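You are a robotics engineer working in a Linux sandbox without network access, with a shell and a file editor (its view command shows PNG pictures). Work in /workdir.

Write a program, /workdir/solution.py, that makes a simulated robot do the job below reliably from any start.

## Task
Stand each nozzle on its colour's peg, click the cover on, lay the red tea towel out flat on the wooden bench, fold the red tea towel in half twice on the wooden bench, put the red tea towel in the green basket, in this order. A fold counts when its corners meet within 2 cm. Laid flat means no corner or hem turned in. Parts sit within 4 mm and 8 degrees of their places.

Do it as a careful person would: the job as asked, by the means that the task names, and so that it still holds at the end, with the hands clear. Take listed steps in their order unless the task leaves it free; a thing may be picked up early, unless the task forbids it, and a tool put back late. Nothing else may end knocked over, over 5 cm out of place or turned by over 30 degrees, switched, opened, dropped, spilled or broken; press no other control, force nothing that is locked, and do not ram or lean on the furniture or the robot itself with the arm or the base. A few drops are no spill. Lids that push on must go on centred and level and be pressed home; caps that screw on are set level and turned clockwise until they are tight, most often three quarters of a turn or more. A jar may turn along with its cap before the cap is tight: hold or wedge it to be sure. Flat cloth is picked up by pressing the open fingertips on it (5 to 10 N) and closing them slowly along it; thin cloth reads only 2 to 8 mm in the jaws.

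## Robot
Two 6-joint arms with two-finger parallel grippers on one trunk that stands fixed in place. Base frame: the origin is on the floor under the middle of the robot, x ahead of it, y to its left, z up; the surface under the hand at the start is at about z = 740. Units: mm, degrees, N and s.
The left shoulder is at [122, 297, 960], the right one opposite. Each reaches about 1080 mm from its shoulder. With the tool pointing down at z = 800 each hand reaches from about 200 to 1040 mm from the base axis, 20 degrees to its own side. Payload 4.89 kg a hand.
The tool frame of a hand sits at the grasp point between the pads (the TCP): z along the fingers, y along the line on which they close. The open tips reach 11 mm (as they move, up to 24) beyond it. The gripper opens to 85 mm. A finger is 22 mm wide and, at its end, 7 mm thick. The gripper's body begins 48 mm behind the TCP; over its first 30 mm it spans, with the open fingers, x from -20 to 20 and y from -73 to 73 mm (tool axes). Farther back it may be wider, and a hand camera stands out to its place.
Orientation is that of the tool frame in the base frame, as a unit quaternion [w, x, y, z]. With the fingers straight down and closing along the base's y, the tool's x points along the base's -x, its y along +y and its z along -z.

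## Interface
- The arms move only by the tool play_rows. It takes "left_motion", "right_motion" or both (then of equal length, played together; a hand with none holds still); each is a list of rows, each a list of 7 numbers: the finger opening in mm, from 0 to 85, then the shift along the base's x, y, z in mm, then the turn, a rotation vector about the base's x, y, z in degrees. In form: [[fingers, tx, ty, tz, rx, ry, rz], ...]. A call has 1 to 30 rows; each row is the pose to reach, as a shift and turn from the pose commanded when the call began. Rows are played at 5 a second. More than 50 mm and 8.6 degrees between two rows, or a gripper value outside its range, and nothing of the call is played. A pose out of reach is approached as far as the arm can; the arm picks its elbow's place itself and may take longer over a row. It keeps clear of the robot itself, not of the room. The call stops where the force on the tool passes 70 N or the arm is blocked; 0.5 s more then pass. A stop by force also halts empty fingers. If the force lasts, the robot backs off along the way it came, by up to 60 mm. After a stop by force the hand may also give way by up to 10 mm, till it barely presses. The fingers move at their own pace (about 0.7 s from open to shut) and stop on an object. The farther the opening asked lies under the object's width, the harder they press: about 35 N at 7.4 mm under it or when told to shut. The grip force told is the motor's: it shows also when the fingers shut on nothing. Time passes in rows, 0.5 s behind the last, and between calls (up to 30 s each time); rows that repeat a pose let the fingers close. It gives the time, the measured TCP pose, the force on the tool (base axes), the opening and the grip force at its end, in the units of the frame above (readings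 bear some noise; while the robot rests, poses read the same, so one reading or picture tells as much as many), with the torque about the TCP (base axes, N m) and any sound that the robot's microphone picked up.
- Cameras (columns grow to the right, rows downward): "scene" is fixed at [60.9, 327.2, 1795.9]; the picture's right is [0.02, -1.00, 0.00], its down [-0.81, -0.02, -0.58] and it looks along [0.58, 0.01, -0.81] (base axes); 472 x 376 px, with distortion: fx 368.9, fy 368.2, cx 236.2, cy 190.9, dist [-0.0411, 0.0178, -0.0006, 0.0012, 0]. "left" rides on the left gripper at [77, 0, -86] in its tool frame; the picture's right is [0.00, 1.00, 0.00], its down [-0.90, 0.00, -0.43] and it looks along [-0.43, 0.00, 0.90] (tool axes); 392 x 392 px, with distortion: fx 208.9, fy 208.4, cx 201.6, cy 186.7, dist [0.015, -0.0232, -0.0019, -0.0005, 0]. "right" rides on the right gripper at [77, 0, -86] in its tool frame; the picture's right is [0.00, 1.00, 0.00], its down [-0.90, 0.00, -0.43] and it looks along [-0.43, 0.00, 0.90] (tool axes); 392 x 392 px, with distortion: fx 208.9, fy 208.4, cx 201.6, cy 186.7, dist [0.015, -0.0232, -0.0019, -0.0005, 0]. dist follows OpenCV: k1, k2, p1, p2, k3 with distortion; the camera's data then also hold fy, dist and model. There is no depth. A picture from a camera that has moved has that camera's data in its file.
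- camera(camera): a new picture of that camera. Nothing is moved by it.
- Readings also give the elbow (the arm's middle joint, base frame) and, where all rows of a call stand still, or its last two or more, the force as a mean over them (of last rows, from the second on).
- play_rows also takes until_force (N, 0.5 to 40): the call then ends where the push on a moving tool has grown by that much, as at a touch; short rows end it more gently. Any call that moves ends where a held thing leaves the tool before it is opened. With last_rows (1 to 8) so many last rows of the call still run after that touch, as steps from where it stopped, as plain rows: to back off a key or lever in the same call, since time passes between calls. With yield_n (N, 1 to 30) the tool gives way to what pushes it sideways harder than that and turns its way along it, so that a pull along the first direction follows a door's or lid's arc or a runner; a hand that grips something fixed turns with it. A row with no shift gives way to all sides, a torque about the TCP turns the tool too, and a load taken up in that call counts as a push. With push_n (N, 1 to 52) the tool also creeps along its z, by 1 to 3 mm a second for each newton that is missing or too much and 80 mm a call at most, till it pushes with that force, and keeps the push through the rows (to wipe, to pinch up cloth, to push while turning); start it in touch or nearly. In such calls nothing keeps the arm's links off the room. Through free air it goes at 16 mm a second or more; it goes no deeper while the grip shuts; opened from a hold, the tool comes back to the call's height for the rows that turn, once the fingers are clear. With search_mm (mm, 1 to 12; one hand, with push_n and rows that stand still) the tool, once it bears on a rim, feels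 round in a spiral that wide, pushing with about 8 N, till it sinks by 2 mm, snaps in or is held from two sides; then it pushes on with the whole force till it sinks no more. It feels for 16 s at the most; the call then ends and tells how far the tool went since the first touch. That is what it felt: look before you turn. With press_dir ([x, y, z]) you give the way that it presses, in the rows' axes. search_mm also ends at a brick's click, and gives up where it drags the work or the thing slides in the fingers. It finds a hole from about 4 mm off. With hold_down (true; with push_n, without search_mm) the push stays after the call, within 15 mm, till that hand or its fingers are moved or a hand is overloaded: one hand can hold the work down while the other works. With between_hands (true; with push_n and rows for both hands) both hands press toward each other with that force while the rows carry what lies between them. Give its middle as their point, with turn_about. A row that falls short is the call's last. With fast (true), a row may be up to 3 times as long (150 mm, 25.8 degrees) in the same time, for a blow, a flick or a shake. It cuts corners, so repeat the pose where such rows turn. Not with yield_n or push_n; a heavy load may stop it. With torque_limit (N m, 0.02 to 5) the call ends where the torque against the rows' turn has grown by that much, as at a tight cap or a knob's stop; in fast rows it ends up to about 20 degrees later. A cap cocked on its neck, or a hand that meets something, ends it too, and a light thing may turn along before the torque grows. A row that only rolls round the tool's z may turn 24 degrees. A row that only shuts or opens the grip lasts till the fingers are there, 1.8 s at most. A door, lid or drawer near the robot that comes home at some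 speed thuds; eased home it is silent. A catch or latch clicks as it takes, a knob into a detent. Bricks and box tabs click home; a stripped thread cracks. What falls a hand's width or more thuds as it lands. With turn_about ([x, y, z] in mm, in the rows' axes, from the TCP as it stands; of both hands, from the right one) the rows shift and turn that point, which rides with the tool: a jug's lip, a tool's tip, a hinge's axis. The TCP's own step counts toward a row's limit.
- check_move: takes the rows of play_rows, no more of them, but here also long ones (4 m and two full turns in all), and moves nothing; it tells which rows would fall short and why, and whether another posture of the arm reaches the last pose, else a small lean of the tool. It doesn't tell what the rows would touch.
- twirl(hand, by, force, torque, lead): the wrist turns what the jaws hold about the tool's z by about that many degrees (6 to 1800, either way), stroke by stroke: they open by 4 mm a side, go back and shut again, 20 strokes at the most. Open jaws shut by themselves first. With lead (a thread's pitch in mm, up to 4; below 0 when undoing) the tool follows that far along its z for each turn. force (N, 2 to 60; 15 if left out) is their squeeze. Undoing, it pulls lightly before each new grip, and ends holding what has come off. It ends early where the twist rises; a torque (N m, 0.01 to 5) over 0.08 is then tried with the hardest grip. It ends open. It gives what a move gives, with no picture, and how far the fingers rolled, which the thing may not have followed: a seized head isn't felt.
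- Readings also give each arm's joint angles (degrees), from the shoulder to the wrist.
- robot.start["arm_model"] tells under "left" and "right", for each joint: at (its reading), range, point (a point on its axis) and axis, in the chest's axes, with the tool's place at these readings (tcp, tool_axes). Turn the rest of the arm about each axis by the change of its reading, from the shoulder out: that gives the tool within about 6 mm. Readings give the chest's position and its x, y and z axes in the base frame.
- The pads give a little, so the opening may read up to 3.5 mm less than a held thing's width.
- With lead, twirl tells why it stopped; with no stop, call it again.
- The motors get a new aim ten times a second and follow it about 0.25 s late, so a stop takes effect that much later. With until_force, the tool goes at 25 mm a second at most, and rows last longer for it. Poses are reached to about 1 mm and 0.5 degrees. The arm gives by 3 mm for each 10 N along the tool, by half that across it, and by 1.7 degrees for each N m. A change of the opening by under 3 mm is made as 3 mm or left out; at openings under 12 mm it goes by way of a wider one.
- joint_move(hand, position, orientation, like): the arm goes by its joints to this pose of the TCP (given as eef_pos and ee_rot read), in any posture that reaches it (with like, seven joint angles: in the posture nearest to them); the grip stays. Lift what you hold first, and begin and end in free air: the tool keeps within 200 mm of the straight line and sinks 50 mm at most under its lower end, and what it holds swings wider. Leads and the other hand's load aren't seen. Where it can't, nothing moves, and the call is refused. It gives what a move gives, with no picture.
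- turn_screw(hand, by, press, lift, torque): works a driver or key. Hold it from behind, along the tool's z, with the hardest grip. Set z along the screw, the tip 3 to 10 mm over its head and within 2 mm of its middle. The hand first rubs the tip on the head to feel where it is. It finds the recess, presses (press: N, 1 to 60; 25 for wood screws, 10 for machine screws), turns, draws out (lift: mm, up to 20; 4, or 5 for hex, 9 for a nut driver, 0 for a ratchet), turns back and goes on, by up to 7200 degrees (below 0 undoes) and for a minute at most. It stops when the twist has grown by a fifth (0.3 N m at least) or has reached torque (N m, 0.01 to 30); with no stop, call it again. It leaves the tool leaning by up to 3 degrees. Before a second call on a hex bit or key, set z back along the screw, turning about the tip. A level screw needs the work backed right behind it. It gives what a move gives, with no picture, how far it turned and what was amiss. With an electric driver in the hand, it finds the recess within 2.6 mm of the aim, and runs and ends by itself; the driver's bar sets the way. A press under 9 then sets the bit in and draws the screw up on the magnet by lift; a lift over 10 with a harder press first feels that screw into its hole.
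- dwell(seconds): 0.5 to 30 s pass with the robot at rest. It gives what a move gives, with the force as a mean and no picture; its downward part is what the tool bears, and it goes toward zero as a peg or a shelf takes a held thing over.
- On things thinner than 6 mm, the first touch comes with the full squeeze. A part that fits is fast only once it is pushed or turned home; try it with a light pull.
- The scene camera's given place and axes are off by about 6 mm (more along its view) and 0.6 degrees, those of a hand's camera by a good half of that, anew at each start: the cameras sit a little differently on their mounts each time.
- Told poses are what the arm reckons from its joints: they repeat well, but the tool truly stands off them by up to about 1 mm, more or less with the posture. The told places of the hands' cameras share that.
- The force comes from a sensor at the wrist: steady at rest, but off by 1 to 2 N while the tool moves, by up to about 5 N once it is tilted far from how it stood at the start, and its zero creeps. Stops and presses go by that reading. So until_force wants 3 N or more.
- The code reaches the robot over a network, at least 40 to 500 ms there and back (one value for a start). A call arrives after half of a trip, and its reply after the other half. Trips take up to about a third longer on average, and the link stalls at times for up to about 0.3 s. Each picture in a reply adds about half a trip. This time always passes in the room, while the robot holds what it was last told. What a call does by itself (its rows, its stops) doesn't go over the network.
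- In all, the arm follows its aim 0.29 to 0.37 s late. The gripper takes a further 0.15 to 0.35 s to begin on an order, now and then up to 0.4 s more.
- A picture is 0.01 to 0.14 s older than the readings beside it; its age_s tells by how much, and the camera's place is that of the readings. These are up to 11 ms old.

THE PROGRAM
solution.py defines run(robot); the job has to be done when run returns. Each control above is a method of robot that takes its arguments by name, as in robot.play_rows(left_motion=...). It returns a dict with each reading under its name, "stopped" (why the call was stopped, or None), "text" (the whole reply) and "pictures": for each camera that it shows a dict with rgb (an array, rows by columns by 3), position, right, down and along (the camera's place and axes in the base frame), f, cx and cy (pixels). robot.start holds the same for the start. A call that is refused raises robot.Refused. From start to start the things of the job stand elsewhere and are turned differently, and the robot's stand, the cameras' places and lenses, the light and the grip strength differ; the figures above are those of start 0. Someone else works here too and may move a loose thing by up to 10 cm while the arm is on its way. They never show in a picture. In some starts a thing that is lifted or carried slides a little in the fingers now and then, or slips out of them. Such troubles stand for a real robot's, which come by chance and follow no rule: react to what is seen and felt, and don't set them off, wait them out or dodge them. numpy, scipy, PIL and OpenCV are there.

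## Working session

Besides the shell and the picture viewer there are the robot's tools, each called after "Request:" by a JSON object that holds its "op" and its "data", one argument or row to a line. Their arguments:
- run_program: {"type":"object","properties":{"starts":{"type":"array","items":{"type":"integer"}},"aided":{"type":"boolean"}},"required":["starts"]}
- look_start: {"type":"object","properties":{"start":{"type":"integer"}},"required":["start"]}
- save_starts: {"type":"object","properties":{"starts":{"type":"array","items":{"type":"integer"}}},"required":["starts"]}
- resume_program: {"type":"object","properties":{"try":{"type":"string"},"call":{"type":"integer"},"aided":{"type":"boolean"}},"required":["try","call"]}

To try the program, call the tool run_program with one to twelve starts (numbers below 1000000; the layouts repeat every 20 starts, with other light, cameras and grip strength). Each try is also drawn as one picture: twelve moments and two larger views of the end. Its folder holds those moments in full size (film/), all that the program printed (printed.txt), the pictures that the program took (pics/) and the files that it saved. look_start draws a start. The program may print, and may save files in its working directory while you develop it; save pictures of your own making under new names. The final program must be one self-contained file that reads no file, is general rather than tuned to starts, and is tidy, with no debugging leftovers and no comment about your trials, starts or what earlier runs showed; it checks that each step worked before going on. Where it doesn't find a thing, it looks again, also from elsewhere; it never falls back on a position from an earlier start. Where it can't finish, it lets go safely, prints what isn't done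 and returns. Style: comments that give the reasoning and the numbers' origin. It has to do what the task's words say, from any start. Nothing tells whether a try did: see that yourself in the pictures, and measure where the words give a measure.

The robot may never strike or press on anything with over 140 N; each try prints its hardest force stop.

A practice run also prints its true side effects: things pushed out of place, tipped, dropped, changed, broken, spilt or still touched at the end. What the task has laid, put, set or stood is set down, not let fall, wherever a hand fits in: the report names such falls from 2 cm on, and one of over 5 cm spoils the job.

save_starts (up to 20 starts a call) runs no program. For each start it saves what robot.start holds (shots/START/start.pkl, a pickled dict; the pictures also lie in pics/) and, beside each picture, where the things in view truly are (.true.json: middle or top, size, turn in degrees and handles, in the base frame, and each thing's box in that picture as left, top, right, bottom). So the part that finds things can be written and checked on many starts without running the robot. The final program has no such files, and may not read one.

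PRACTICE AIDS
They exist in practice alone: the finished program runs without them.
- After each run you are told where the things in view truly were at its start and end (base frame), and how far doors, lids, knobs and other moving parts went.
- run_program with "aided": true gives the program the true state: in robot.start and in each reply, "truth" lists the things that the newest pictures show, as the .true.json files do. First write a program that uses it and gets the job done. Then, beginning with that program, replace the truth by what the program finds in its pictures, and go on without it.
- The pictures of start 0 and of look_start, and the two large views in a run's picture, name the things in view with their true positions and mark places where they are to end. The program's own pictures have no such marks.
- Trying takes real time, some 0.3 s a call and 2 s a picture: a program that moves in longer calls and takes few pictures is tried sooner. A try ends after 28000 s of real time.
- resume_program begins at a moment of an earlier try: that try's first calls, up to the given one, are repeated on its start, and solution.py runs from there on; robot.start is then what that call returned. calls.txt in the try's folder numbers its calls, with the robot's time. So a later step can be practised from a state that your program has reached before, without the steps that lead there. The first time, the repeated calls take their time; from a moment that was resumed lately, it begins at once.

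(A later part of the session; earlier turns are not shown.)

Request:
{"op": "run_program", "data": {
  "starts": [132,133,134,135,138,139,140,141,142,143,144,145],
  "aided": false
}}

```text
start 132: the program ran to its end; ended at 554 s after 274 calls; force stops 0; side effects: none; picture: runs/164_start132/film.png
truly, at the start (base frame, mm): red piping nozzle middle [477.0, 197.0, 766.0], turned -135.0 degrees; orange piping nozzle middle [368.0, 222.0, 766.0], turned -135.0 degrees; yellow piping nozzle middle [544.0, 130.0, 766.0], turned -135.0 degrees; green piping nozzle middle [410.0, 264.0, 766.0], turned -135.0 degrees; blue piping nozzle middle [502.0, 88.0, 766.0], turned -135.0 degrees; purple piping nozzle middle [435.0, 155.0, 766.0], turned -135.0 degrees; case cover middle [504.0, 334.0, 784.0], turned -135.0 degrees; red tea towel middle [741.0, 460.0, 759.0], its own corners [[838.0, 461.0, 741.0], [822.0, 387.0, 741.0], [622.0, 502.0, 741.0], [749.0, 606.0, 741.0]], 26% lying open; wooden bench top [890.0, 327.0, 740.0], turned -135.0 degrees; nozzle leaflet middle [838.0, -126.0, 873.0], turned -134.0 degrees; nozzle tray middle [511.0, 231.0, 746.0], turned -135.0 degrees; nozzle case middle [614.0, 224.0, 765.0], turned -135.0 degrees
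truly, at the end (base frame, mm): red piping nozzle middle [588.0, 201.0, 782.0], turned 112.0 degrees; orange piping nozzle middle [626.0, 190.0, 782.0], turned -144.0 degrees; yellow piping nozzle middle [653.0, 215.0, 782.0], turned -84.0 degrees; green piping nozzle middle [644.0, 254.0, 782.0], turned 148.0 degrees; blue piping nozzle middle [608.0, 266.0, 782.0], turned -99.0 degrees; purple piping nozzle middle [578.0, 239.0, 782.0], turned -31.0 degrees; case cover middle [616.0, 227.0, 793.0], turned -103.0 degrees; red tea towel middle [979.0, 666.0, 753.0], its own corners [[856.0, 655.0, 748.0], [863.0, 649.0, 748.0], [856.0, 653.0, 751.0], [861.0, 653.0, 757.0]], 24% lying open; wooden bench top [890.0, 327.0, 740.0], turned -135.0 degrees; towel basket top [997.0, 671.0, 744.0], turned -123.0 degrees; green basket middle [997.0, 671.0, 760.0], turned -123.0 degrees
Done.

start 133: the program ran to its end; ended at 586 s after 277 calls; force stops 0; side effects: none; picture: runs/164_start133/film.png
truly, at the start (base frame, mm): red piping nozzle middle [513.0, 303.0, 766.0], turned -135.0 degrees; orange piping nozzle middle [403.0, 328.0, 766.0], turned -135.0 degrees; yellow piping nozzle middle [580.0, 236.0, 766.0], turned -135.0 degrees; green piping nozzle middle [445.0, 371.0, 766.0], turned -135.0 degrees; blue piping nozzle middle [537.0, 194.0, 766.0], turned -135.0 degrees; purple piping nozzle middle [470.0, 261.0, 766.0], turned -135.0 degrees; case cover middle [540.0, 441.0, 784.0], turned -135.0 degrees; red tea towel middle [777.0, 566.0, 759.0], its own corners [[874.0, 567.0, 741.0], [857.0, 493.0, 741.0], [657.0, 608.0, 741.0], [785.0, 712.0, 741.0]], 26% lying open; wooden bench top [925.0, 433.0, 740.0], turned -135.0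 degrees; towel basket top [1006.0, 792.0, 744.0], turned -139.0 degrees; nozzle tray middle [547.0, 337.0, 746.0], turned -135.0 degrees; nozzle case middle [650.0, 330.0, 765.0], turned -135.0 degrees; nozzle leaflet middle [853.0, 34.0, 873.0], turned -138.0 degrees
truly, at the end (base frame, mm): red piping nozzle middle [626.0, 302.0, 782.0], turned 113.0 degrees; orange piping nozzle middle [664.0, 291.0, 782.0], turned -143.0 degrees; yellow piping nozzle middle [691.0, 318.0, 782.0], turned -94.0 degrees; green piping nozzle middle [681.0, 356.0, 782.0], turned 158.0 degrees; blue piping nozzle middle [644.0, 367.0, 782.0], turned -109.0 degrees; purple piping nozzle middle [616.0, 339.0, 782.0], turned -56.0 degrees; case cover middle [653.0, 329.0, 793.0], turned -105.0 degrees; red tea towel middle [965.0, 775.0, 750.0], its own corners [[843.0, 807.0, 745.0], [843.0, 802.0, 746.0], [840.0, 801.0, 748.0], [847.0, 798.0, 756.0]], 24% lying open; wooden bench top [925.0, 433.0, 740.0], turned -135.0 degrees; towel basket top [986.0, 771.0, 744.0], turned -139.0 degrees; green basket middle [986.0, 771.0, 760.0], turned -139.0 degrees
Done.

start 134: the program ran to its end; ended at 581 s after 284 calls; force stops 0; side effects: none; picture: runs/164_start134/film.png
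truly, at the start (base frame, mm): red piping nozzle middle [477.0, 197.0, 766.0], turned -135.0 degrees; orange piping nozzle middle [368.0, 222.0, 766.0], turned -135.0 degrees; yellow piping nozzle middle [544.0, 130.0, 766.0], turned -135.0 degrees; green piping nozzle middle [410.0, 264.0, 766.0], turned -135.0 degrees; blue piping nozzle middle [502.0, 88.0, 766.0], turned -135.0 degrees; purple piping nozzle middle [435.0, 155.0, 766.0], turned -135.0 degrees; case cover middle [504.0, 334.0, 784.0], turned -135.0 degrees; red tea towel middle [741.0, 460.0, 759.0], its own corners [[838.0, 461.0, 741.0], [822.0, 387.0, 741.0], [622.0, 502.0, 741.0], [749.0, 606.0, 741.0]], 26% lying open; wooden bench top [890.0, 327.0, 740.0], turned -135.0 degrees; towel basket top [963.0, 647.0, 744.0], turned -159.0 degrees; nozzle tray middle [511.0, 231.0, 746.0], turned -135.0 degrees; nozzle case middle [614.0, 224.0, 765.0], turned -135.0 degrees; nozzle leaflet middle [855.0, -52.0, 873.0], turned -141.0 degrees
truly, at the end (base frame, mm): red piping nozzle middle [592.0, 194.0, 782.0], turned 100.0 degrees; orange piping nozzle middle [631.0, 185.0, 782.0], turned -140.0 degrees; yellow piping nozzle middle [657.0, 212.0, 782.0], turned -97.0 degrees; green piping nozzle middle [647.0, 249.0, 782.0], turned 151.0 degrees; blue piping nozzle middle [608.0, 259.0, 782.0], turned -97.0 degrees; purple piping nozzle middle [581.0, 232.0, 782.0], turned -37.0 degrees; case cover middle [619.0, 223.0, 793.0], turned -103.0 degrees; red tea towel middle [954.0, 659.0, 748.0], its own corners [[845.0, 725.0, 745.0], [844.0, 721.0, 746.0], [842.0, 721.0, 750.0], [849.0, 716.0, 760.0]], 26% lying open; wooden bench top [890.0, 327.0, 740.0], turned -135.0 degrees; towel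 basket top [967.0, 651.0, 744.0], turned -158.0 degrees; green basket middle [967.0, 651.0, 760.0], turned -158.0 degrees
Done.

start 135: the program ran to its end; ended at 610 s after 285 calls; force stops 0; side effects: none; picture: runs/164_start135/film.png
truly, at the start (base frame, mm): red piping nozzle middle [477.0, 197.0, 766.0], turned -135.0 degrees; orange piping nozzle middle [368.0, 222.0, 766.0], turned -135.0 degrees; yellow piping nozzle middle [544.0, 130.0, 766.0], turned -135.0 degrees; green piping nozzle middle [410.0, 264.0, 766.0], turned -135.0 degrees; blue piping nozzle middle [502.0, 88.0, 766.0], turned -135.0 degrees; purple piping nozzle middle [435.0, 155.0, 766.0], turned -135.0 degrees; case cover middle [504.0, 334.0, 784.0], turned -135.0 degrees; red tea towel middle [741.0, 460.0, 759.0], its own corners [[838.0, 461.0, 741.0], [822.0, 387.0, 741.0], [622.0, 502.0, 741.0], [749.0, 606.0, 741.0]], 26% lying open; wooden bench top [890.0, 327.0, 740.0], turned -135.0 degrees; towel basket top [959.0, 657.0, 744.0], turned -140.0 degrees; nozzle leaflet middle [835.0, -117.0, 873.0], turned -133.0 degrees; nozzle case middle [614.0, 224.0, 765.0], turned -135.0 degrees; nozzle tray middle [511.0, 231.0, 746.0], turned -135.0 degrees
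truly, at the end (base frame, mm): red piping nozzle middle [588.0, 193.0, 782.0], turned 113.0 degrees; orange piping nozzle middle [626.0, 184.0, 782.0], turned -143.0 degrees; yellow piping nozzle middle [652.0, 212.0, 782.0], turned -98.0 degrees; green piping nozzle middle [643.0, 248.0, 782.0], turned 150.0 degrees; blue piping nozzle middle [606.0, 259.0, 782.0], turned -98.0 degrees; purple piping nozzle middle [578.0, 232.0, 782.0], turned -38.0 degrees; case cover middle [615.0, 222.0, 793.0], turned -107.0 degrees; red tea towel middle [943.0, 655.0, 748.0], its own corners [[821.0, 697.0, 745.0], [820.0, 690.0, 746.0], [825.0, 698.0, 749.0], [829.0, 690.0, 753.0]], 26% lying open; wooden bench top [890.0, 327.0, 740.0], turned -135.0 degrees; towel basket top [959.0, 657.0, 744.0], turned -140.0 degrees; green basket middle [959.0, 657.0, 760.0], turned -140.0 degrees
Done.

start 138: the program ran to its end; ended at 508 s after 275 calls; force stops 0; side effects: none; picture: runs/164_start138/film.png
truly, at the start (base frame, mm): red piping nozzle middle [477.0, 197.0, 766.0], turned -135.0 degrees; orange piping nozzle middle [368.0, 222.0, 766.0], turned -135.0 degrees; yellow piping nozzle middle [544.0, 130.0, 766.0], turned -135.0 degrees; green piping nozzle middle [410.0, 264.0, 766.0], turned -135.0 degrees; blue piping nozzle middle [502.0, 88.0, 766.0], turned -135.0 degrees; purple piping nozzle middle [435.0, 155.0, 766.0], turned -135.0 degrees; case cover middle [504.0, 334.0, 784.0], turned -135.0 degrees; red tea towel middle [741.0, 460.0, 759.0], its own corners [[838.0, 461.0, 741.0], [822.0, 387.0, 741.0], [622.0, 502.0, 741.0], [749.0, 606.0, 741.0]], 26% lying open; wooden bench top [890.0, 327.0, 740.0], turned -135.0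 degrees; towel basket top [974.0, 676.0, 744.0], turned -159.0 degrees; nozzle tray middle [511.0, 231.0, 746.0], turned -135.0 degrees; nozzle case middle [614.0, 224.0, 765.0], turned -135.0 degrees; nozzle leaflet middle [891.0, -49.0, 873.0], turned -139.0 degrees
truly, at the end (base frame, mm): red piping nozzle middle [589.0, 197.0, 782.0], turned 108.0 degrees; orange piping nozzle middle [628.0, 187.0, 782.0], turned 167.0 degrees; yellow piping nozzle middle [655.0, 214.0, 782.0], turned -97.0 degrees; green piping nozzle middle [643.0, 252.0, 782.0], turned 158.0 degrees; blue piping nozzle middle [608.0, 261.0, 782.0], turned -98.0 degrees; purple piping nozzle middle [579.0, 233.0, 782.0], turned -130.0 degrees; case cover middle [617.0, 224.0, 793.0], turned -102.0 degrees; red tea towel middle [972.0, 694.0, 753.0], its own corners [[876.0, 766.0, 745.0], [872.0, 759.0, 745.0], [871.0, 764.0, 750.0], [877.0, 759.0, 757.0]], 23% lying open; wooden bench top [890.0, 327.0, 740.0], turned -135.0 degrees; towel basket top [986.0, 687.0, 744.0], turned -160.0 degrees; green basket middle [986.0, 687.0, 760.0], turned -160.0 degrees; door lever middle [1007.0, 1165.0, 1021.0], turned to -0.0 degrees (shut 0.0, open 40.0)
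truly, parts that move: door lever turns from 0 (shut) to 40 (open) degrees: -0 at the start, -0 to -0 on the way, -0 at the end
Done.

start 139: the program ran to its end; ended at 562 s after 287 calls; force stops 0; side effects: none; picture: runs/164_start139/film.png
truly, at the start (base frame, mm): red piping nozzle middle [548.0, 127.0, 766.0], turned -135.0 degrees; orange piping nozzle middle [438.0, 151.0, 766.0], turned -135.0 degrees; yellow piping nozzle middle [615.0, 59.0, 766.0], turned -135.0 degrees; green piping nozzle middle [481.0, 194.0, 766.0], turned -135.0 degrees; blue piping nozzle middle [573.0, 17.0, 766.0], turned -135.0 degrees; purple piping nozzle middle [506.0, 84.0, 766.0], turned -135.0 degrees; case cover middle [575.0, 264.0, 784.0], turned -135.0 degrees; red tea towel middle [812.0, 389.0, 759.0], its own corners [[909.0, 390.0, 741.0], [893.0, 317.0, 741.0], [693.0, 431.0, 741.0], [820.0, 535.0, 741.0]], 26% lying open; wooden bench top [960.0, 256.0, 740.0], turned -135.0 degrees; towel basket top [970.0, 573.0, 744.0], turned -129.0 degrees; nozzle tray middle [582.0, 161.0, 746.0], turned -135.0 degrees; nozzle case middle [685.0, 153.0, 765.0], turned -135.0 degrees; nozzle leaflet middle [905.0, -156.0, 873.0], turned -140.0 degrees
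truly, at the end (base frame, mm): red piping nozzle middle [660.0, 122.0, 782.0], turned -66.0 degrees; orange piping nozzle middle [698.0, 112.0, 782.0], turned -144.0 degrees; yellow piping nozzle middle [725.0, 140.0, 782.0], turned -92.0 degrees; green piping nozzle middle [715.0, 177.0, 782.0], turned 153.0 degrees; blue piping nozzle middle [678.0, 188.0, 782.0], turned -97.0 degrees; purple piping nozzle middle [649.0, 160.0, 782.0], turned -38.0 degrees; case cover middle [687.0, 150.0, 793.0], turned -99.0 degrees; red tea towel middle [958.0, 577.0, 750.0], its own corners [[832.0, 580.0, 745.0], [834.0, 573.0, 746.0], [833.0, 585.0, 752.0], [840.0, 579.0, 758.0]], 25% lying open; wooden bench top [960.0, 256.0, 740.0], turned -135.0 degrees; towel basket top [975.0, 577.0, 744.0], turned -130.0 degrees; green basket middle [975.0, 577.0, 760.0], turned -130.0 degrees
Done.

start 140: the program ran to its end; ended at 620 s after 297 calls; force stops 0; side effects: none; picture: runs/164_start140/film.png
truly, at the start (base frame, mm): red piping nozzle middle [477.0, 197.0, 766.0], turned -135.0 degrees; orange piping nozzle middle [368.0, 222.0, 766.0], turned -135.0 degrees; yellow piping nozzle middle [544.0, 130.0, 766.0], turned -135.0 degrees; green piping nozzle middle [410.0, 264.0, 766.0], turned -135.0 degrees; blue piping nozzle middle [502.0, 88.0, 766.0], turned -135.0 degrees; purple piping nozzle middle [435.0, 155.0, 766.0], turned -135.0 degrees; case cover middle [504.0, 334.0, 784.0], turned -135.0 degrees; red tea towel middle [741.0, 460.0, 759.0], its own corners [[838.0, 461.0, 741.0], [822.0, 387.0, 741.0], [622.0, 502.0, 741.0], [749.0, 606.0, 741.0]], 26% lying open; wooden bench top [890.0, 327.0, 740.0], turned -135.0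 degrees; towel basket top [979.0, 673.0, 744.0], turned -162.0 degrees; nozzle leaflet middle [830.0, -63.0, 873.0], turned -139.0 degrees; nozzle case middle [614.0, 224.0, 765.0], turned -135.0 degrees; nozzle tray middle [511.0, 231.0, 746.0], turned -135.0 degrees
truly, at the end (base frame, mm): red piping nozzle middle [590.0, 199.0, 782.0], turned 127.0 degrees; orange piping nozzle middle [627.0, 188.0, 782.0], turned 172.0 degrees; yellow piping nozzle middle [655.0, 214.0, 782.0], turned -92.0 degrees; green piping nozzle middle [646.0, 252.0, 782.0], turned 155.0 degrees; blue piping nozzle middle [608.0, 263.0, 782.0], turned -98.0 degrees; purple piping nozzle middle [580.0, 236.0, 782.0], turned -38.0 degrees; case cover middle [617.0, 226.0, 793.0], turned -103.0 degrees; red tea towel middle [983.0, 697.0, 750.0], its own corners [[880.0, 766.0, 745.0], [877.0, 759.0, 746.0], [875.0, 763.0, 749.0], [882.0, 759.0, 759.0]], 26% lying open; wooden bench top [890.0, 327.0, 740.0], turned -135.0 degrees; towel basket top [989.0, 682.0, 744.0], turned -162.0 degrees; green basket middle [989.0, 682.0, 760.0], turned -162.0 degrees; door lever middle [1007.0, 1165.0, 1021.0], turned to -0.0 degrees (shut 0.0, open 40.0)
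truly, parts that move: door lever turns from 0 (shut) to 40 (open) degrees: -0 at the start, -0 to -0 on the way, -0 at the end
Done.

start 141: the program ran to its end; ended at 617 s after 312 calls; force stops 0; side effects: none; picture: runs/164_start141/film.png
truly, at the start (base frame, mm): red piping nozzle middle [548.0, 127.0, 766.0], turned -135.0 degrees; orange piping nozzle middle [438.0, 151.0, 766.0], turned -135.0 degrees; yellow piping nozzle middle [615.0, 59.0, 766.0], turned -135.0 degrees; green piping nozzle middle [481.0, 194.0, 766.0], turned -135.0 degrees; blue piping nozzle middle [573.0, 17.0, 766.0], turned -135.0 degrees; purple piping nozzle middle [506.0, 84.0, 766.0], turned -135.0 degrees; case cover middle [575.0, 264.0, 784.0], turned -135.0 degrees; red tea towel middle [812.0, 389.0, 759.0], its own corners [[909.0, 390.0, 741.0], [893.0, 317.0, 741.0], [693.0, 431.0, 741.0], [820.0, 535.0, 741.0]], 26% lying open; wooden bench top [960.0, 256.0, 740.0], turned -135.0 degrees; towel basket top [1059.0, 611.0, 744.0], turned -147.0 degrees; nozzle case middle [685.0, 153.0, 765.0], turned -135.0 degrees; nozzle tray middle [582.0, 161.0, 746.0], turned -135.0 degrees
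truly, at the end (base frame, mm): red piping nozzle middle [664.0, 126.0, 782.0], turned -67.0 degrees; orange piping nozzle middle [702.0, 117.0, 782.0], turned -143.0 degrees; yellow piping nozzle middle [729.0, 143.0, 782.0], turned -98.0 degrees; green piping nozzle middle [719.0, 182.0, 782.0], turned 158.0 degrees; blue piping nozzle middle [682.0, 192.0, 782.0], turned -96.0 degrees; purple piping nozzle middle [654.0, 165.0, 782.0], turned -37.0 degrees; case cover middle [691.0, 154.0, 793.0], turned -97.0 degrees; red tea towel middle [1026.0, 592.0, 748.0], its own corners [[908.0, 638.0, 745.0], [906.0, 634.0, 747.0], [907.0, 637.0, 748.0], [916.0, 631.0, 761.0]], 26% lying open; wooden bench top [960.0, 256.0, 740.0], turned -135.0 degrees; towel basket top [1038.0, 591.0, 744.0], turned -147.0 degrees; green basket middle [1038.0, 591.0, 760.0], turned -147.0 degrees
Done.

start 142: the program ran to its end; ended at 706 s after 328 calls; force stops 0; side effects: none; picture: runs/164_start142/film.png
truly, at the start (base frame, mm): red piping nozzle middle [477.0, 339.0, 766.0], turned -135.0 degrees; orange piping nozzle middle [368.0, 363.0, 766.0], turned -135.0 degrees; yellow piping nozzle middle [544.0, 272.0, 766.0], turned -135.0 degrees; green piping nozzle middle [410.0, 406.0, 766.0], turned -135.0 degrees; blue piping nozzle middle [502.0, 229.0, 766.0], turned -135.0 degrees; purple piping nozzle middle [435.0, 296.0, 766.0], turned -135.0 degrees; case cover middle [504.0, 476.0, 784.0], turned -135.0 degrees; red tea towel middle [741.0, 601.0, 759.0], its own corners [[838.0, 602.0, 741.0], [822.0, 529.0, 741.0], [622.0, 643.0, 741.0], [749.0, 747.0, 741.0]], 26% lying open; wooden bench top [890.0, 468.0, 740.0], turned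 -135.0 degrees; towel basket top [915.0, 792.0, 744.0], turned -145.0 degrees; nozzle tray middle [511.0, 373.0, 746.0], turned -135.0 degrees; nozzle case middle [614.0, 366.0, 765.0], turned -135.0 degrees; nozzle leaflet middle [868.0, 74.0, 873.0], turned -138.0 degrees
truly, at the end (base frame, mm): red piping nozzle middle [593.0, 341.0, 782.0], turned 111.0 degrees; orange piping nozzle middle [631.0, 330.0, 782.0], turned -137.0 degrees; yellow piping nozzle middle [659.0, 356.0, 782.0], turned -94.0 degrees; green piping nozzle middle [650.0, 393.0, 782.0], turned 150.0 degrees; blue piping nozzle middle [613.0, 405.0, 782.0], turned -113.0 degrees; purple piping nozzle middle [584.0, 378.0, 782.0], turned -63.0 degrees; case cover middle [621.0, 367.0, 793.0], turned -107.0 degrees; red tea towel middle [902.0, 800.0, 748.0], its own corners [[783.0, 844.0, 745.0], [783.0, 842.0, 746.0], [781.0, 843.0, 751.0], [819.0, 846.0, 763.0]], 26% lying open; wooden bench top [890.0, 468.0, 740.0], turned -135.0 degrees; towel basket top [919.0, 796.0, 744.0], turned -145.0 degrees; green basket middle [919.0, 796.0, 760.0], turned -145.0 degrees
Done.

start 143: the program ran to its end; ended at 684 s after 316 calls; force stops 0; side effects: none; picture: runs/164_start143/film.png
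truly, at the start (base frame, mm): red piping nozzle middle [477.0, 197.0, 766.0], turned -135.0 degrees; orange piping nozzle middle [368.0, 222.0, 766.0], turned -135.0 degrees; yellow piping nozzle middle [544.0, 130.0, 766.0], turned -135.0 degrees; green piping nozzle middle [410.0, 264.0, 766.0], turned -135.0 degrees; blue piping nozzle middle [502.0, 88.0, 766.0], turned -135.0 degrees; purple piping nozzle middle [435.0, 155.0, 766.0], turned -135.0 degrees; case cover middle [504.0, 334.0, 784.0], turned -135.0 degrees; red tea towel middle [741.0, 460.0, 759.0], its own corners [[838.0, 461.0, 741.0], [822.0, 387.0, 741.0], [622.0, 502.0, 741.0], [749.0, 606.0, 741.0]], 26% lying open; wooden bench top [890.0, 327.0, 740.0], turned -135.0 degrees; towel basket top [1032.0, 706.0, 744.0], turned -139.0 degrees; nozzle leaflet middle [855.0, -64.0, 873.0], turned -138.0 degrees; nozzle case middle [614.0, 224.0, 765.0], turned -135.0 degrees; nozzle tray middle [511.0, 231.0, 746.0], turned -135.0 degrees
truly, at the end (base frame, mm): red piping nozzle middle [591.0, 192.0, 782.0], turned 113.0 degrees; orange piping nozzle middle [629.0, 183.0, 782.0], turned -142.0 degrees; yellow piping nozzle middle [656.0, 210.0, 782.0], turned -96.0 degrees; green piping nozzle middle [646.0, 248.0, 782.0], turned 152.0 degrees; blue piping nozzle middle [608.0, 257.0, 782.0], turned -97.0 degrees; purple piping nozzle middle [581.0, 229.0, 782.0], turned -36.0 degrees; case cover middle [618.0, 220.0, 793.0], turned -103.0 degrees; red tea towel middle [767.0, 451.0, 743.0], its own corners [[998.0, 369.0, 741.0], [810.0, 201.0, 741.0], [512.0, 501.0, 749.0], [687.0, 671.0, 742.0]], 90% lying open; wooden bench top [890.0, 327.0, 740.0], turned -135.0 degrees; towel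 basket top [1032.0, 706.0, 744.0], turned -139.0 degrees; nozzle case middle [618.0, 220.0, 765.0], turned -134.0 degrees
Stopped: the towel could not be laid flat
Not done: laying flat, folding, basket

start 144: the program ran to its end; ended at 556 s after 284 calls; force stops 0; side effects: none; picture: runs/164_start144/film.png
truly, at the start (base frame, mm): red piping nozzle middle [477.0, 197.0, 766.0], turned -135.0 degrees; orange piping nozzle middle [368.0, 222.0, 766.0], turned -135.0 degrees; yellow piping nozzle middle [544.0, 130.0, 766.0], turned -135.0 degrees; green piping nozzle middle [410.0, 264.0, 766.0], turned -135.0 degrees; blue piping nozzle middle [502.0, 88.0, 766.0], turned -135.0 degrees; purple piping nozzle middle [435.0, 155.0, 766.0], turned -135.0 degrees; case cover middle [504.0, 334.0, 784.0], turned -135.0 degrees; red tea towel middle [741.0, 460.0, 759.0], its own corners [[838.0, 461.0, 741.0], [822.0, 387.0, 741.0], [622.0, 502.0, 741.0], [749.0, 606.0, 741.0]], 26% lying open; wooden bench top [890.0, 327.0, 740.0], turned -135.0 degrees; nozzle case middle [614.0, 224.0, 765.0], turned -135.0 degrees; nozzle tray middle [511.0, 231.0, 746.0], turned -135.0 degrees; nozzle leaflet middle [805.0, -74.0, 873.0], turned -140.0 degrees
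truly, at the end (base frame, mm): red piping nozzle middle [588.0, 197.0, 782.0], turned 109.0 degrees; orange piping nozzle middle [627.0, 187.0, 782.0], turned -140.0 degrees; yellow piping nozzle middle [653.0, 215.0, 782.0], turned -97.0 degrees; green piping nozzle middle [644.0, 251.0, 782.0], turned 150.0 degrees; blue piping nozzle middle [607.0, 262.0, 782.0], turned -96.0 degrees; purple piping nozzle middle [579.0, 235.0, 782.0], turned -40.0 degrees; case cover middle [616.0, 224.0, 793.0], turned -102.0 degrees; red tea towel middle [1000.0, 713.0, 752.0], its own corners [[878.0, 715.0, 745.0], [878.0, 705.0, 745.0], [875.0, 711.0, 750.0], [882.0, 710.0, 757.0]], 25% lying open; wooden bench top [890.0, 327.0, 740.0], turned -135.0 degrees; towel basket top [1017.0, 717.0, 744.0], turned -127.0 degrees; green basket middle [1017.0, 717.0, 760.0], turned -127.0 degrees
Done.

start 145: the program ran to its end; ended at 504 s after 291 calls; force stops 0; side effects: none; picture: runs/164_start145/film.png
truly, at the start (base frame, mm): red piping nozzle middle [513.0, 91.0, 766.0], turned -135.0 degrees; orange piping nozzle middle [403.0, 116.0, 766.0], turned -135.0 degrees; yellow piping nozzle middle [580.0, 24.0, 766.0], turned -135.0 degrees; green piping nozzle middle [445.0, 158.0, 766.0], turned -135.0 degrees; blue piping nozzle middle [537.0, -18.0, 766.0], turned -135.0 degrees; purple piping nozzle middle [470.0, 49.0, 766.0], turned -135.0 degrees; case cover middle [540.0, 228.0, 784.0], turned -135.0 degrees; red tea towel middle [777.0, 354.0, 759.0], its own corners [[874.0, 355.0, 741.0], [857.0, 281.0, 741.0], [657.0, 396.0, 741.0], [785.0, 500.0, 741.0]], 26% lying open; wooden bench top [925.0, 221.0, 740.0], turned -135.0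 degrees; towel basket top [989.0, 544.0, 744.0], turned -133.0 degrees; nozzle leaflet middle [896.0, -212.0, 873.0], turned -135.0 degrees; nozzle tray middle [547.0, 125.0, 746.0], turned -135.0 degrees; nozzle case middle [650.0, 118.0, 765.0], turned -135.0 degrees
truly, at the end (base frame, mm): red piping nozzle middle [628.0, 88.0, 782.0], turned -70.0 degrees; orange piping nozzle middle [665.0, 78.0, 782.0], turned -138.0 degrees; yellow piping nozzle middle [692.0, 104.0, 782.0], turned 85.0 degrees; green piping nozzle middle [682.0, 142.0, 782.0], turned 148.0 degrees; blue piping nozzle middle [645.0, 152.0, 782.0], turned -91.0 degrees; purple piping nozzle middle [618.0, 126.0, 782.0], turned -34.0 degrees; case cover middle [655.0, 116.0, 793.0], turned -99.0 degrees; red tea towel middle [972.0, 547.0, 748.0], its own corners [[845.0, 564.0, 745.0], [845.0, 559.0, 746.0], [847.0, 566.0, 748.0], [851.0, 557.0, 754.0]], 26% lying open; wooden bench top [925.0, 221.0, 740.0], turned -135.0 degrees; towel basket top [989.0, 544.0, 744.0], turned -133.0 degrees; green basket middle [989.0, 544.0, 760.0], turned -133.0 degrees
Done.
```

```bash
cd /workdir && cat runs/164_start143/printed.txt; ls runs/164_start143/pics | tail -80 | tr '\n' ' '; echo; cat src/p3_towel.py
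```

```text
Stopped: the towel could not be laid flat
Not done: laying flat, folding, basket
134_left.json 134_left.png 144_left.json 144_left.png 147_left.json 147_left.png 149_left.json 149_left.png 151_left.json 151_left.png 153_left.json 153_left.png 155_left.json 155_left.png 164_left.json 164_left.png 172_left.json 172_left.png 178_left.json 178_left.png 184_left.json 184_left.png 190_left.json 190_left.png 195_left.json 195_left.png 203_left.json 203_left.png 211_left.json 211_left.png 217_left.json 217_left.png 222_left.json 222_left.png 228_left.json 228_left.png 233_left.json 233_left.png 241_left.json 241_left.png 248_left.json 248_left.png 256_left.json 256_left.png 261_left.json 261_left.png 267_left.json 267_left.png 272_left.json 272_left.png 278_left.json 278_left.png 285_left.json 285_left.png 292_left.json 292_left.png 300_left.json 300_left.png 305_left.json 305_left.png 310_left.json 310_left.png 316_left.json 316_left.png 321_left.json 321_left.png 329_left.json 329_left.png 335_left.json 335_left.png 343_left.json 343_left.png 348_left.json 348_left.png 353_left.json 353_left.png 359_left.json 359_left.png 364_left.json 364_left.png 


# ----------------------------------------------------------------------------------------- handling the towel

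OVERHANG = 19.0       # a hem this far over the bench's edge only sags; from 28 mm on it hangs down
PINCH_GAP = 40.0
TIP_ROOM = 2.0        # kept between the fingertips and the edge
LEVEL = 15.0          # pitch of a hand that takes a hem from the front
CLOTH_GAP = 0.8       # empty jaws read 0, one layer from 1.2 mm
DOUBLE_GAP = 2.15     # a hem reads up to 2.1 mm, and two on each other about 2.4
FOURFOLD_GAP = 3.3    # four read about 4.2 mm
TRAY_ROOM = 30.0      # kept free between towel and tray, since the first fold pushes the towel that far


class Bench:
    """The arm at work on the free stretch of bench between the tray and the basket.  Places are in the zone's axes."""

    def __init__(self, arm, case):
        self.arm = arm
        self.zone = self.find_edge(case.centre)
        self.case = self.zone.to_local(case.centre)
        self.basket_shift = 0.0       # how far the hand has slid the basket along the edge

    # Looking

    def find_edge(self, case):
        """Find the towel, and from it the bench's edge and the tray's side.  Returns axes with their origin there."""
        arm = self.arm
        for place in sorted(search_places(arm), key=lambda xy: -distance(xy, arm.axis)):
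            try:
                towel = Towel(self.plan_from(Zone.seen_from(place, arm.outward(place))))
                centre = towel.zone.to_base(towel.centre)
                # The edge lies somewhere between the robot and the towel.
                zones = [Zone.seen_from(centre - back * unit(centre - arm.axis), arm.outward(centre)) for back in (170, 260)]
                plans = [Plan(self.plan_from(zone).view, zones[0]) for zone in zones]
                point, inward = front_edge(plans, centre, case, arm.axis)
                zone = Zone(point, inward)
                zone = Zone(zone.to_base([zone.to_local(case)[0] + 235, 0]), inward)
                plan = self.plan_from(zone)
                zone = Zone(*refine_edge(plan, zone.origin, inward))
                return Zone(zone.origin, zone.inward, tray_side(plan, plan.zone.to_local(case)))
            except Failed:
                continue
        raise Failed("the towel and the bench's edge were not found")

    def plan_from(self, zone):
        view = self.arm.look_down_on(zone.to_base(zone.LOOKOUT), OVERVIEW, zone.along, gap=85, height=OVERVIEW)
        return Plan(view, zone)

    def towel(self):
        view = self.arm.look_down_on(self.zone.to_base(Zone.LOOKOUT), OVERVIEW, self.zone.along, 85, CLEAR + 60)
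        return Towel(Plan(view, self.zone))

    def basket(self):
        """The basket lies beyond the arm's reach with the fingers down, so the camera is tipped toward it."""
        for stand in ([50, 210], [90, 130], [20, 290]):
            self.arm.travel(at(self.zone.to_base(stand), OVERVIEW), downward(self.zone.along, 22), CLEAR + 60, gap=85)
            try:
                return Basket(self.arm.look(), self.zone)
            except Failed:
                continue
        raise Failed("the basket was not found")

    def make_room(self):
        """Slide the basket aside if the flat towel needs the room, and centre the axes on the towel's place."""
        basket = self.basket()
        middle = self.zone.tray + TRAY_ROOM + WIDTH / 2
        for _ in range(3):
            push = middle + WIDTH / 2 + 12 - basket.near
            trace("room", self.zone.tray, basket.near, push)
            if push < 5:
                break
            basket = self.shift_basket(basket, push)
        self.zone = Zone(self.zone.to_base([middle, 0]), self.zone.inward, self.zone.tray - middle)
        self.case -= [middle, 0]

    def shift_basket(self, basket, by):
        """Slide the empty basket along the edge with the fingertips pressed on its floor.  Returns it as it then stands."""
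        spot = basket.centre - 55 * basket.crosswise - 30 * basket.lengthwise
        self.slide(spot, spot + [by, 0], basket.crosswise, force=10, height=14)
        moved = self.basket()
        self.basket_shift += moved.centre[0] - basket.centre[0]
        return moved

    def push_basket(self, basket, by):
        """Push the basket away from outside, with both open fingers against its near wall."""
        wall = basket.centre - BASKET_SIZE[0] / 2 * basket.crosswise
        axes = downward(*self.upright([wall + [by, 0]], basket.crosswise))
        self.arm.travel(*self.touching(wall - [25, 0], 15, axes, 85), CLEAR + 20, 85)
        self.arm.move(self.touching(wall + [by - 5, 0], 15, axes, 85), step=5, until_force=15)
        self.arm.go((self.arm.commanded - 60 * axes[:, 2], None), rest=0)
        self.basket_shift += self.basket().centre[0] - basket.centre[0]

    # Working from above

    def upright(self, spots, facing):
        """Heading and lean for a hand that faces this way of the zone (or the opposite) and reaches all the spots."""
        arm, places = self.arm, self.zone.to_base(spots)
        farthest = places[np.argmax(distance(places, arm.axis))]
        yaw, outward = arm.easy_yaw(farthest, heading(facing @ self.zone.axes)), arm.outward(farthest)
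        # The arm reaches 900 mm with the fingers down, and some 100 mm more with them leaning outward.
        lean = np.interp(distance(farthest, arm.axis), [880, 925, 970, 1010], [0, 12, 24, 35])
        if lean:
            # Both tips touch only if the hand leans along its own heading, which must then be near the arm's.
            off = np.clip(yaw - outward, lean - 60, 60 - lean)
            return outward + off, min(lean / np.cos(np.radians(off)), 38)
        # The camera hangs barely higher than the cover's knob.
        cameras = places - CAMERA_AHEAD * direction(yaw)
        if distance(self.zone.to_local(cameras), self.case).min() < 60:
            yaw = outward + np.clip(wrap(yaw + 180 - outward), -150, 150)
        return yaw, 0.0

    def touching(self, spot, height, axes, gap=0.0):
        """The pose in which the lowest edge of the fingertips (22 mm wide) is this high over the spot."""
        tips = at(self.zone.to_base(spot), BENCH + height + 11 * abs(axes[2, 0]))
        return tips - tip_reach(gap) * axes[:, 2], axes

    def press(self, rows, force):
        """Play rows while pressing down.  What the sensor reads in free air, most of all with a leaning hand, is added."""
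        self.arm.play(rows, push_n=float(force + np.clip(self.arm.force[2], 0, 5)), press_dir=[0, 0, -1])

    def slide(self, spot, goal, facing, turn=0.0, gap=85.0, force=5, height=7):
        """Press the fingertips on a spot and slide it to the goal; the cloth holds to them and slips on the wood.

        `turn` counts from the zone's first axis toward its second.
        """
        arm, spot, goal = self.arm, np.asarray(spot, float), np.asarray(goal, float)
        yaw, lean = self.upright([spot, goal], facing)
        arm.travel(*self.touching(spot, height, downward(yaw, lean), gap), CLEAR + 20, gap)
        count = int(np.clip(max(distance(spot, goal) / 10, abs(turn) / 7) + 1, 2, 23))
        # The push takes a second to build up, and all rows must go into one call.
        shares = [0] * 6 + list(np.linspace(0, 1, count + 1))
        rows = [(gap, *self.touching(spot + (goal - spot) * share, height, downward(yaw - turn * share, lean), gap))
                for share in shares]
        self.press(rows, force)
        trace("slide", spot, goal, turn, lean, arm.reply["stopped"], arm.force, arm.position - rows[-1][1])
        arm.go((arm.commanded + 45 * UP, None), rest=0)

    def spot_toward(self, towel, way, gap, facing):
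        """The spot farthest along `way` at which both fingertips land on the towel, clear of the edge, case and basket."""
        spots = self.zone.points(towel.plan.cloth)[::3]
        tips = spots[:, None] + np.outer([-1, 1], left_of(facing)) * (gap / 2 + 4)
        good = (towel.inside(tips).min(axis=1) > 6) & (towel.inside(spots) > 11) & (tips[..., 1].min(axis=1) > 12)
        good &= (distance(spots, self.case) > 115) & (distance(self.zone.to_base(spots), self.arm.axis) < 1010)
        # The basket's rim stands out 25 mm farther than it seems to at the cloth's height.
        good &= ~self.zone.pick(grown(towel.plan.green, 43), tips, order=0).any(axis=1)
        if not good.any():
            raise Failed("the towel lies out of reach")
        return spots[good][np.argmax(spots[good] @ way)]

    def pull(self, spot, goal, facing, lift=15):
        """Pinch the cloth up at a spot and draw it low over the bench to the goal.  Returns whether it came along."""
        arm = self.arm
        axes = downward(*self.upright([spot], facing))
        arm.travel(*self.touching(spot, 8, axes, PINCH_GAP), CLEAR + 20, PINCH_GAP)
        gaps = [PINCH_GAP] * 4 + list(np.arange(PINCH_GAP - 7, 4, -7)) + [0] * 3
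        self.press([(gap, arm.commanded, axes) for gap in gaps], 7)
        arm.go(self.touching(spot, lift, axes), rest=0)
        held = arm.gap > CLOTH_GAP
        if held:
            axes = downward(*self.upright([goal], direction(self.zone.along - (heading(axes[:, 1]) - 90))))
            held = arm.go(self.touching(goal, lift, axes), self.touching(goal, 5, axes), step=25, rest=0)
        trace("pull", spot, goal, held, arm.gap)
        here, axes = arm.commanded, arm.axes
        arm.play([(PINCH_GAP - 8, here + rise * UP, axes) for rise in (0, 0, 0, 0, 15, 40, 80)])
        return held

    def draw_side(self, start, goal):
        """Slide the side that runs anticlockwise from one corner to the next onto a new place, leading the rest."""
        def spot(ends):
            return ends.mean(axis=0) + 45 * left_of(unit(ends[1] - ends[0]))
        turn = wrap(heading(goal[1] - goal[0]) - heading(start[1] - start[0]))
        self.slide(spot(start), spot(goal), left_of(unit(start[1] - start[0])), np.clip(turn, -30, 30))

    def draw_in(self, towel, middle):
        """Bring a towel wholly onto the bench, led by its rear hem, since cloth cannot be pushed far."""
        for _ in range(3):
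            if towel.corners[:2, 1].min() > 0:
                break
            half = distance(*towel.corners[2:]) / 2
            rear = towel.corners[2:, 1].mean() - towel.corners[:2, 1].min() + 22
            self.draw_side(towel.corners[2:], np.array([[middle + half, rear], [middle - half, rear]]))
            towel = self.towel()
        return towel

    # Working from the front

    def tips(self, spot, height, pitch, yaw=0.0, skew=0.0, roll=0.0):
        """The pose with the shut fingertips this high over a spot, pointing inward and `pitch` degrees down."""
        axes = sideways(self.zone.inward + yaw, pitch, skew, roll)
        return at(self.zone.to_base(spot), BENCH + height) - tip_reach(0) * axes[:, 2], axes

    def steep(self, spot, height, yaw):
        """The same with the fingers as near upright as the arm's reach allows."""
        poses = [self.tips(spot, height, pitch, yaw) for pitch in range(90, 59, -3)]
        return next((pose for pose in poses if self.arm.reaches(*pose)), poses[-1])

    def way_to_front(self, along, roll=0.0):
        """From above to a level hand in front of the bench; the wrist rolls on the way."""
        return [self.tips((along, -60), 200, 90), self.tips((along, -60), 140, 55, roll=roll / 2),
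                self.tips((along, -70), 60, LEVEL, roll=roll)]

    def easy_skew(self, along, skew):
        """The skew nearest to the wanted one at which the wrist keeps 15 mm to spare from the robot's body."""
        for skew in np.arange(skew, -20, -4):
            if self.arm.can_go(*self.way_to_front(along), *[self.tips((along - 15, b), 0, LEVEL, 0, skew) for b in (-60, 10)]):
                break
        return skew

    def take_hem(self, along, skew=0.0, roll=0.0, scoop=False):
        """Take the overhanging hem by its faces, with the fingertips just off the edge.

        Returns where the tips are.  If they shut on nothing the hand goes back up and None is returned.
        """
        arm, spot = self.arm, np.array([along, -TIP_ROOM - 11 * abs(np.sin(np.radians(skew)))])
        arm.go(*self.way_to_front(along, roll), gap=60, rest=0)
        arm.go(*[self.tips(spot - [0, back], 0, LEVEL, 0, skew, roll) for back in (65, 0)], step=20)
        if scoop:
            # The lower finger first lifts the droop out of the hem, or its corner would snap downward in the grip.
            rows = [(45, 0), (40, 0), (40, 0)] + [(40, rise) for rise in (6, 12, 18, 24, 24)]
            rows += [(gap, 8 + max(gap / 2 - 4, 0)) for gap in (34, 28, 22, 16, 10, 0, 0, 0)]
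        else:
            rows = [(gap, 0) for gap in (45, 30, 20, 10, 0, 0, 0)]
        arm.play([(gap, *self.tips(spot, height, LEVEL, 0, skew, roll)) for gap, height in rows])
        trace("hem", along, arm.gap, arm.force)
        if arm.gap > (DOUBLE_GAP if scoop else CLOTH_GAP):
            return spot
        self.let_go(40, roll)
        return None

    def let_go(self, gap=14.0, roll=0.0):
        """Open a little, draw the fingers straight back off the hem and return to the upright hand."""
        arm = self.arm
        arm.grip(gap)
        back = arm.commanded - 50 * unit(arm.axes[:, 2] * [1, 1, 0]) + 3 * UP
        arm.go((back, None), step=15, rest=0)
        arm.go(*self.way_to_front(self.zone.to_local(back)[0], roll)[::-1], rest=0)


# ----------------------------------------------------------------------------------------------- laying it flat

FLAT = [0, LENGTH / 2 + 12] + CORNERS * [WIDTH / 2, LENGTH / 2]      # where the corners are to lie


def worst_corner(towel):
    """How far a corner lies from that of the whole rectangle."""
    whole = towel.centre + CORNERS * [WIDTH / 2, LENGTH / 2] @ np.array([towel.crosswise, towel.lengthwise])
    return distance(towel.corners, whole).max()


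def missing(towel):
    """By how much the shortest hem falls short.  Even a narrow hem that is rolled under takes 10 mm off its neighbour."""
    return (np.tile([WIDTH, LENGTH], 2) - distance(towel.corners, np.roll(towel.corners, -1, axis=0))).max()


def is_flat(towel, shortfall=7.0):
    trace("flat?", towel.share * 100, worst_corner(towel), missing(towel))
    return towel.share > 0.975 and worst_corner(towel) < 15 and missing(towel) < shortfall and towel.corners[:, 1].min() > -3


def spread(bench, towel):
    """Pull each corner outward.  The front ones go over the edge, where what is tucked under falls open.

    A heap mostly unfolds when it is pulled.  An open towel follows, and would slip off if half of it hung down.
    """
    overhangs, keep = ((25, 65), 150) if towel.share < 0.4 else ((70, 70), 245)
    for index, signs in enumerate(CORNERS):
        goal = FLAT[index] - 19 * signs - [0, overhangs[index] + 31 if index < 2 else 32]
        way = unit(signs)
        if index < 2:
            # A pinch can miss, so it is tried with the fingers closing along the diagonal and along each hem.
            for facing in (way, np.array([0.0, 1.0]), np.array([1.0, 0.0])):
                spot = bench.spot_toward(towel, way, PINCH_GAP, facing)
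                held = bench.pull(spot, [goal[0], max(goal[1], spot[1] + keep - towel.corners[2:, 1].mean())], facing)
                towel = bench.towel()
                if held:
                    break
        elif distance(*towel.corners[2:]) < WIDTH - 10:
            bench.slide(bench.spot_toward(towel, way, 0, way), goal, direction(60), gap=0)
            towel = bench.towel()
    return towel


def smooth(bench, towel):
    """Draw out the side that lags most behind its place.  Sliding frees the wrinkles that friction holds."""
    sides = [[index, (index + 1) % 4] for index in range(4)]
    lags = [(towel.corners[side] - FLAT[side]).mean(axis=0) @ left_of(unit(FLAT[side[1]] - FLAT[side[0]]))
            for side in sides]
    side = sides[np.argmax(lags)]
    trace("lags", np.array(lags))
    bench.draw_side(towel.corners[side], FLAT[side] - 6 * left_of(unit(FLAT[side[1]] - FLAT[side[0]])))
    return bench.towel()


def lay_flat(bench):
    """Pull the corners out and smooth the towel, until the whole rectangle shows."""
    towel = bench.towel()
    for attempt in range(5):
        if attempt or towel.share < 0.65:
            towel = spread(bench, towel)
        # A towel that lies doubled only follows the pulls, and more of them would draw it off the bench.
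        if attempt > 1 and towel.share < 0.6:
            break
        shares = [0, 0]
        for count in range(8):
            # Friction may keep a hem gathered by up to 9 mm however often it is slid.
            if is_flat(towel, 7 if count < 4 else 9):
                return towel
            # Sliding does not bring out a corner that is turned in; another round over the edge does.
            stuck = worst_corner(towel) > 24 and towel.share < shares[-2] + 0.02
            if towel.outline[:, 1].min() > 0 and (towel.share < 0.65 or stuck):
                break
            shares.append(towel.share)
            towel = smooth(bench, towel)
    raise Failed("the towel could not be laid flat")
```

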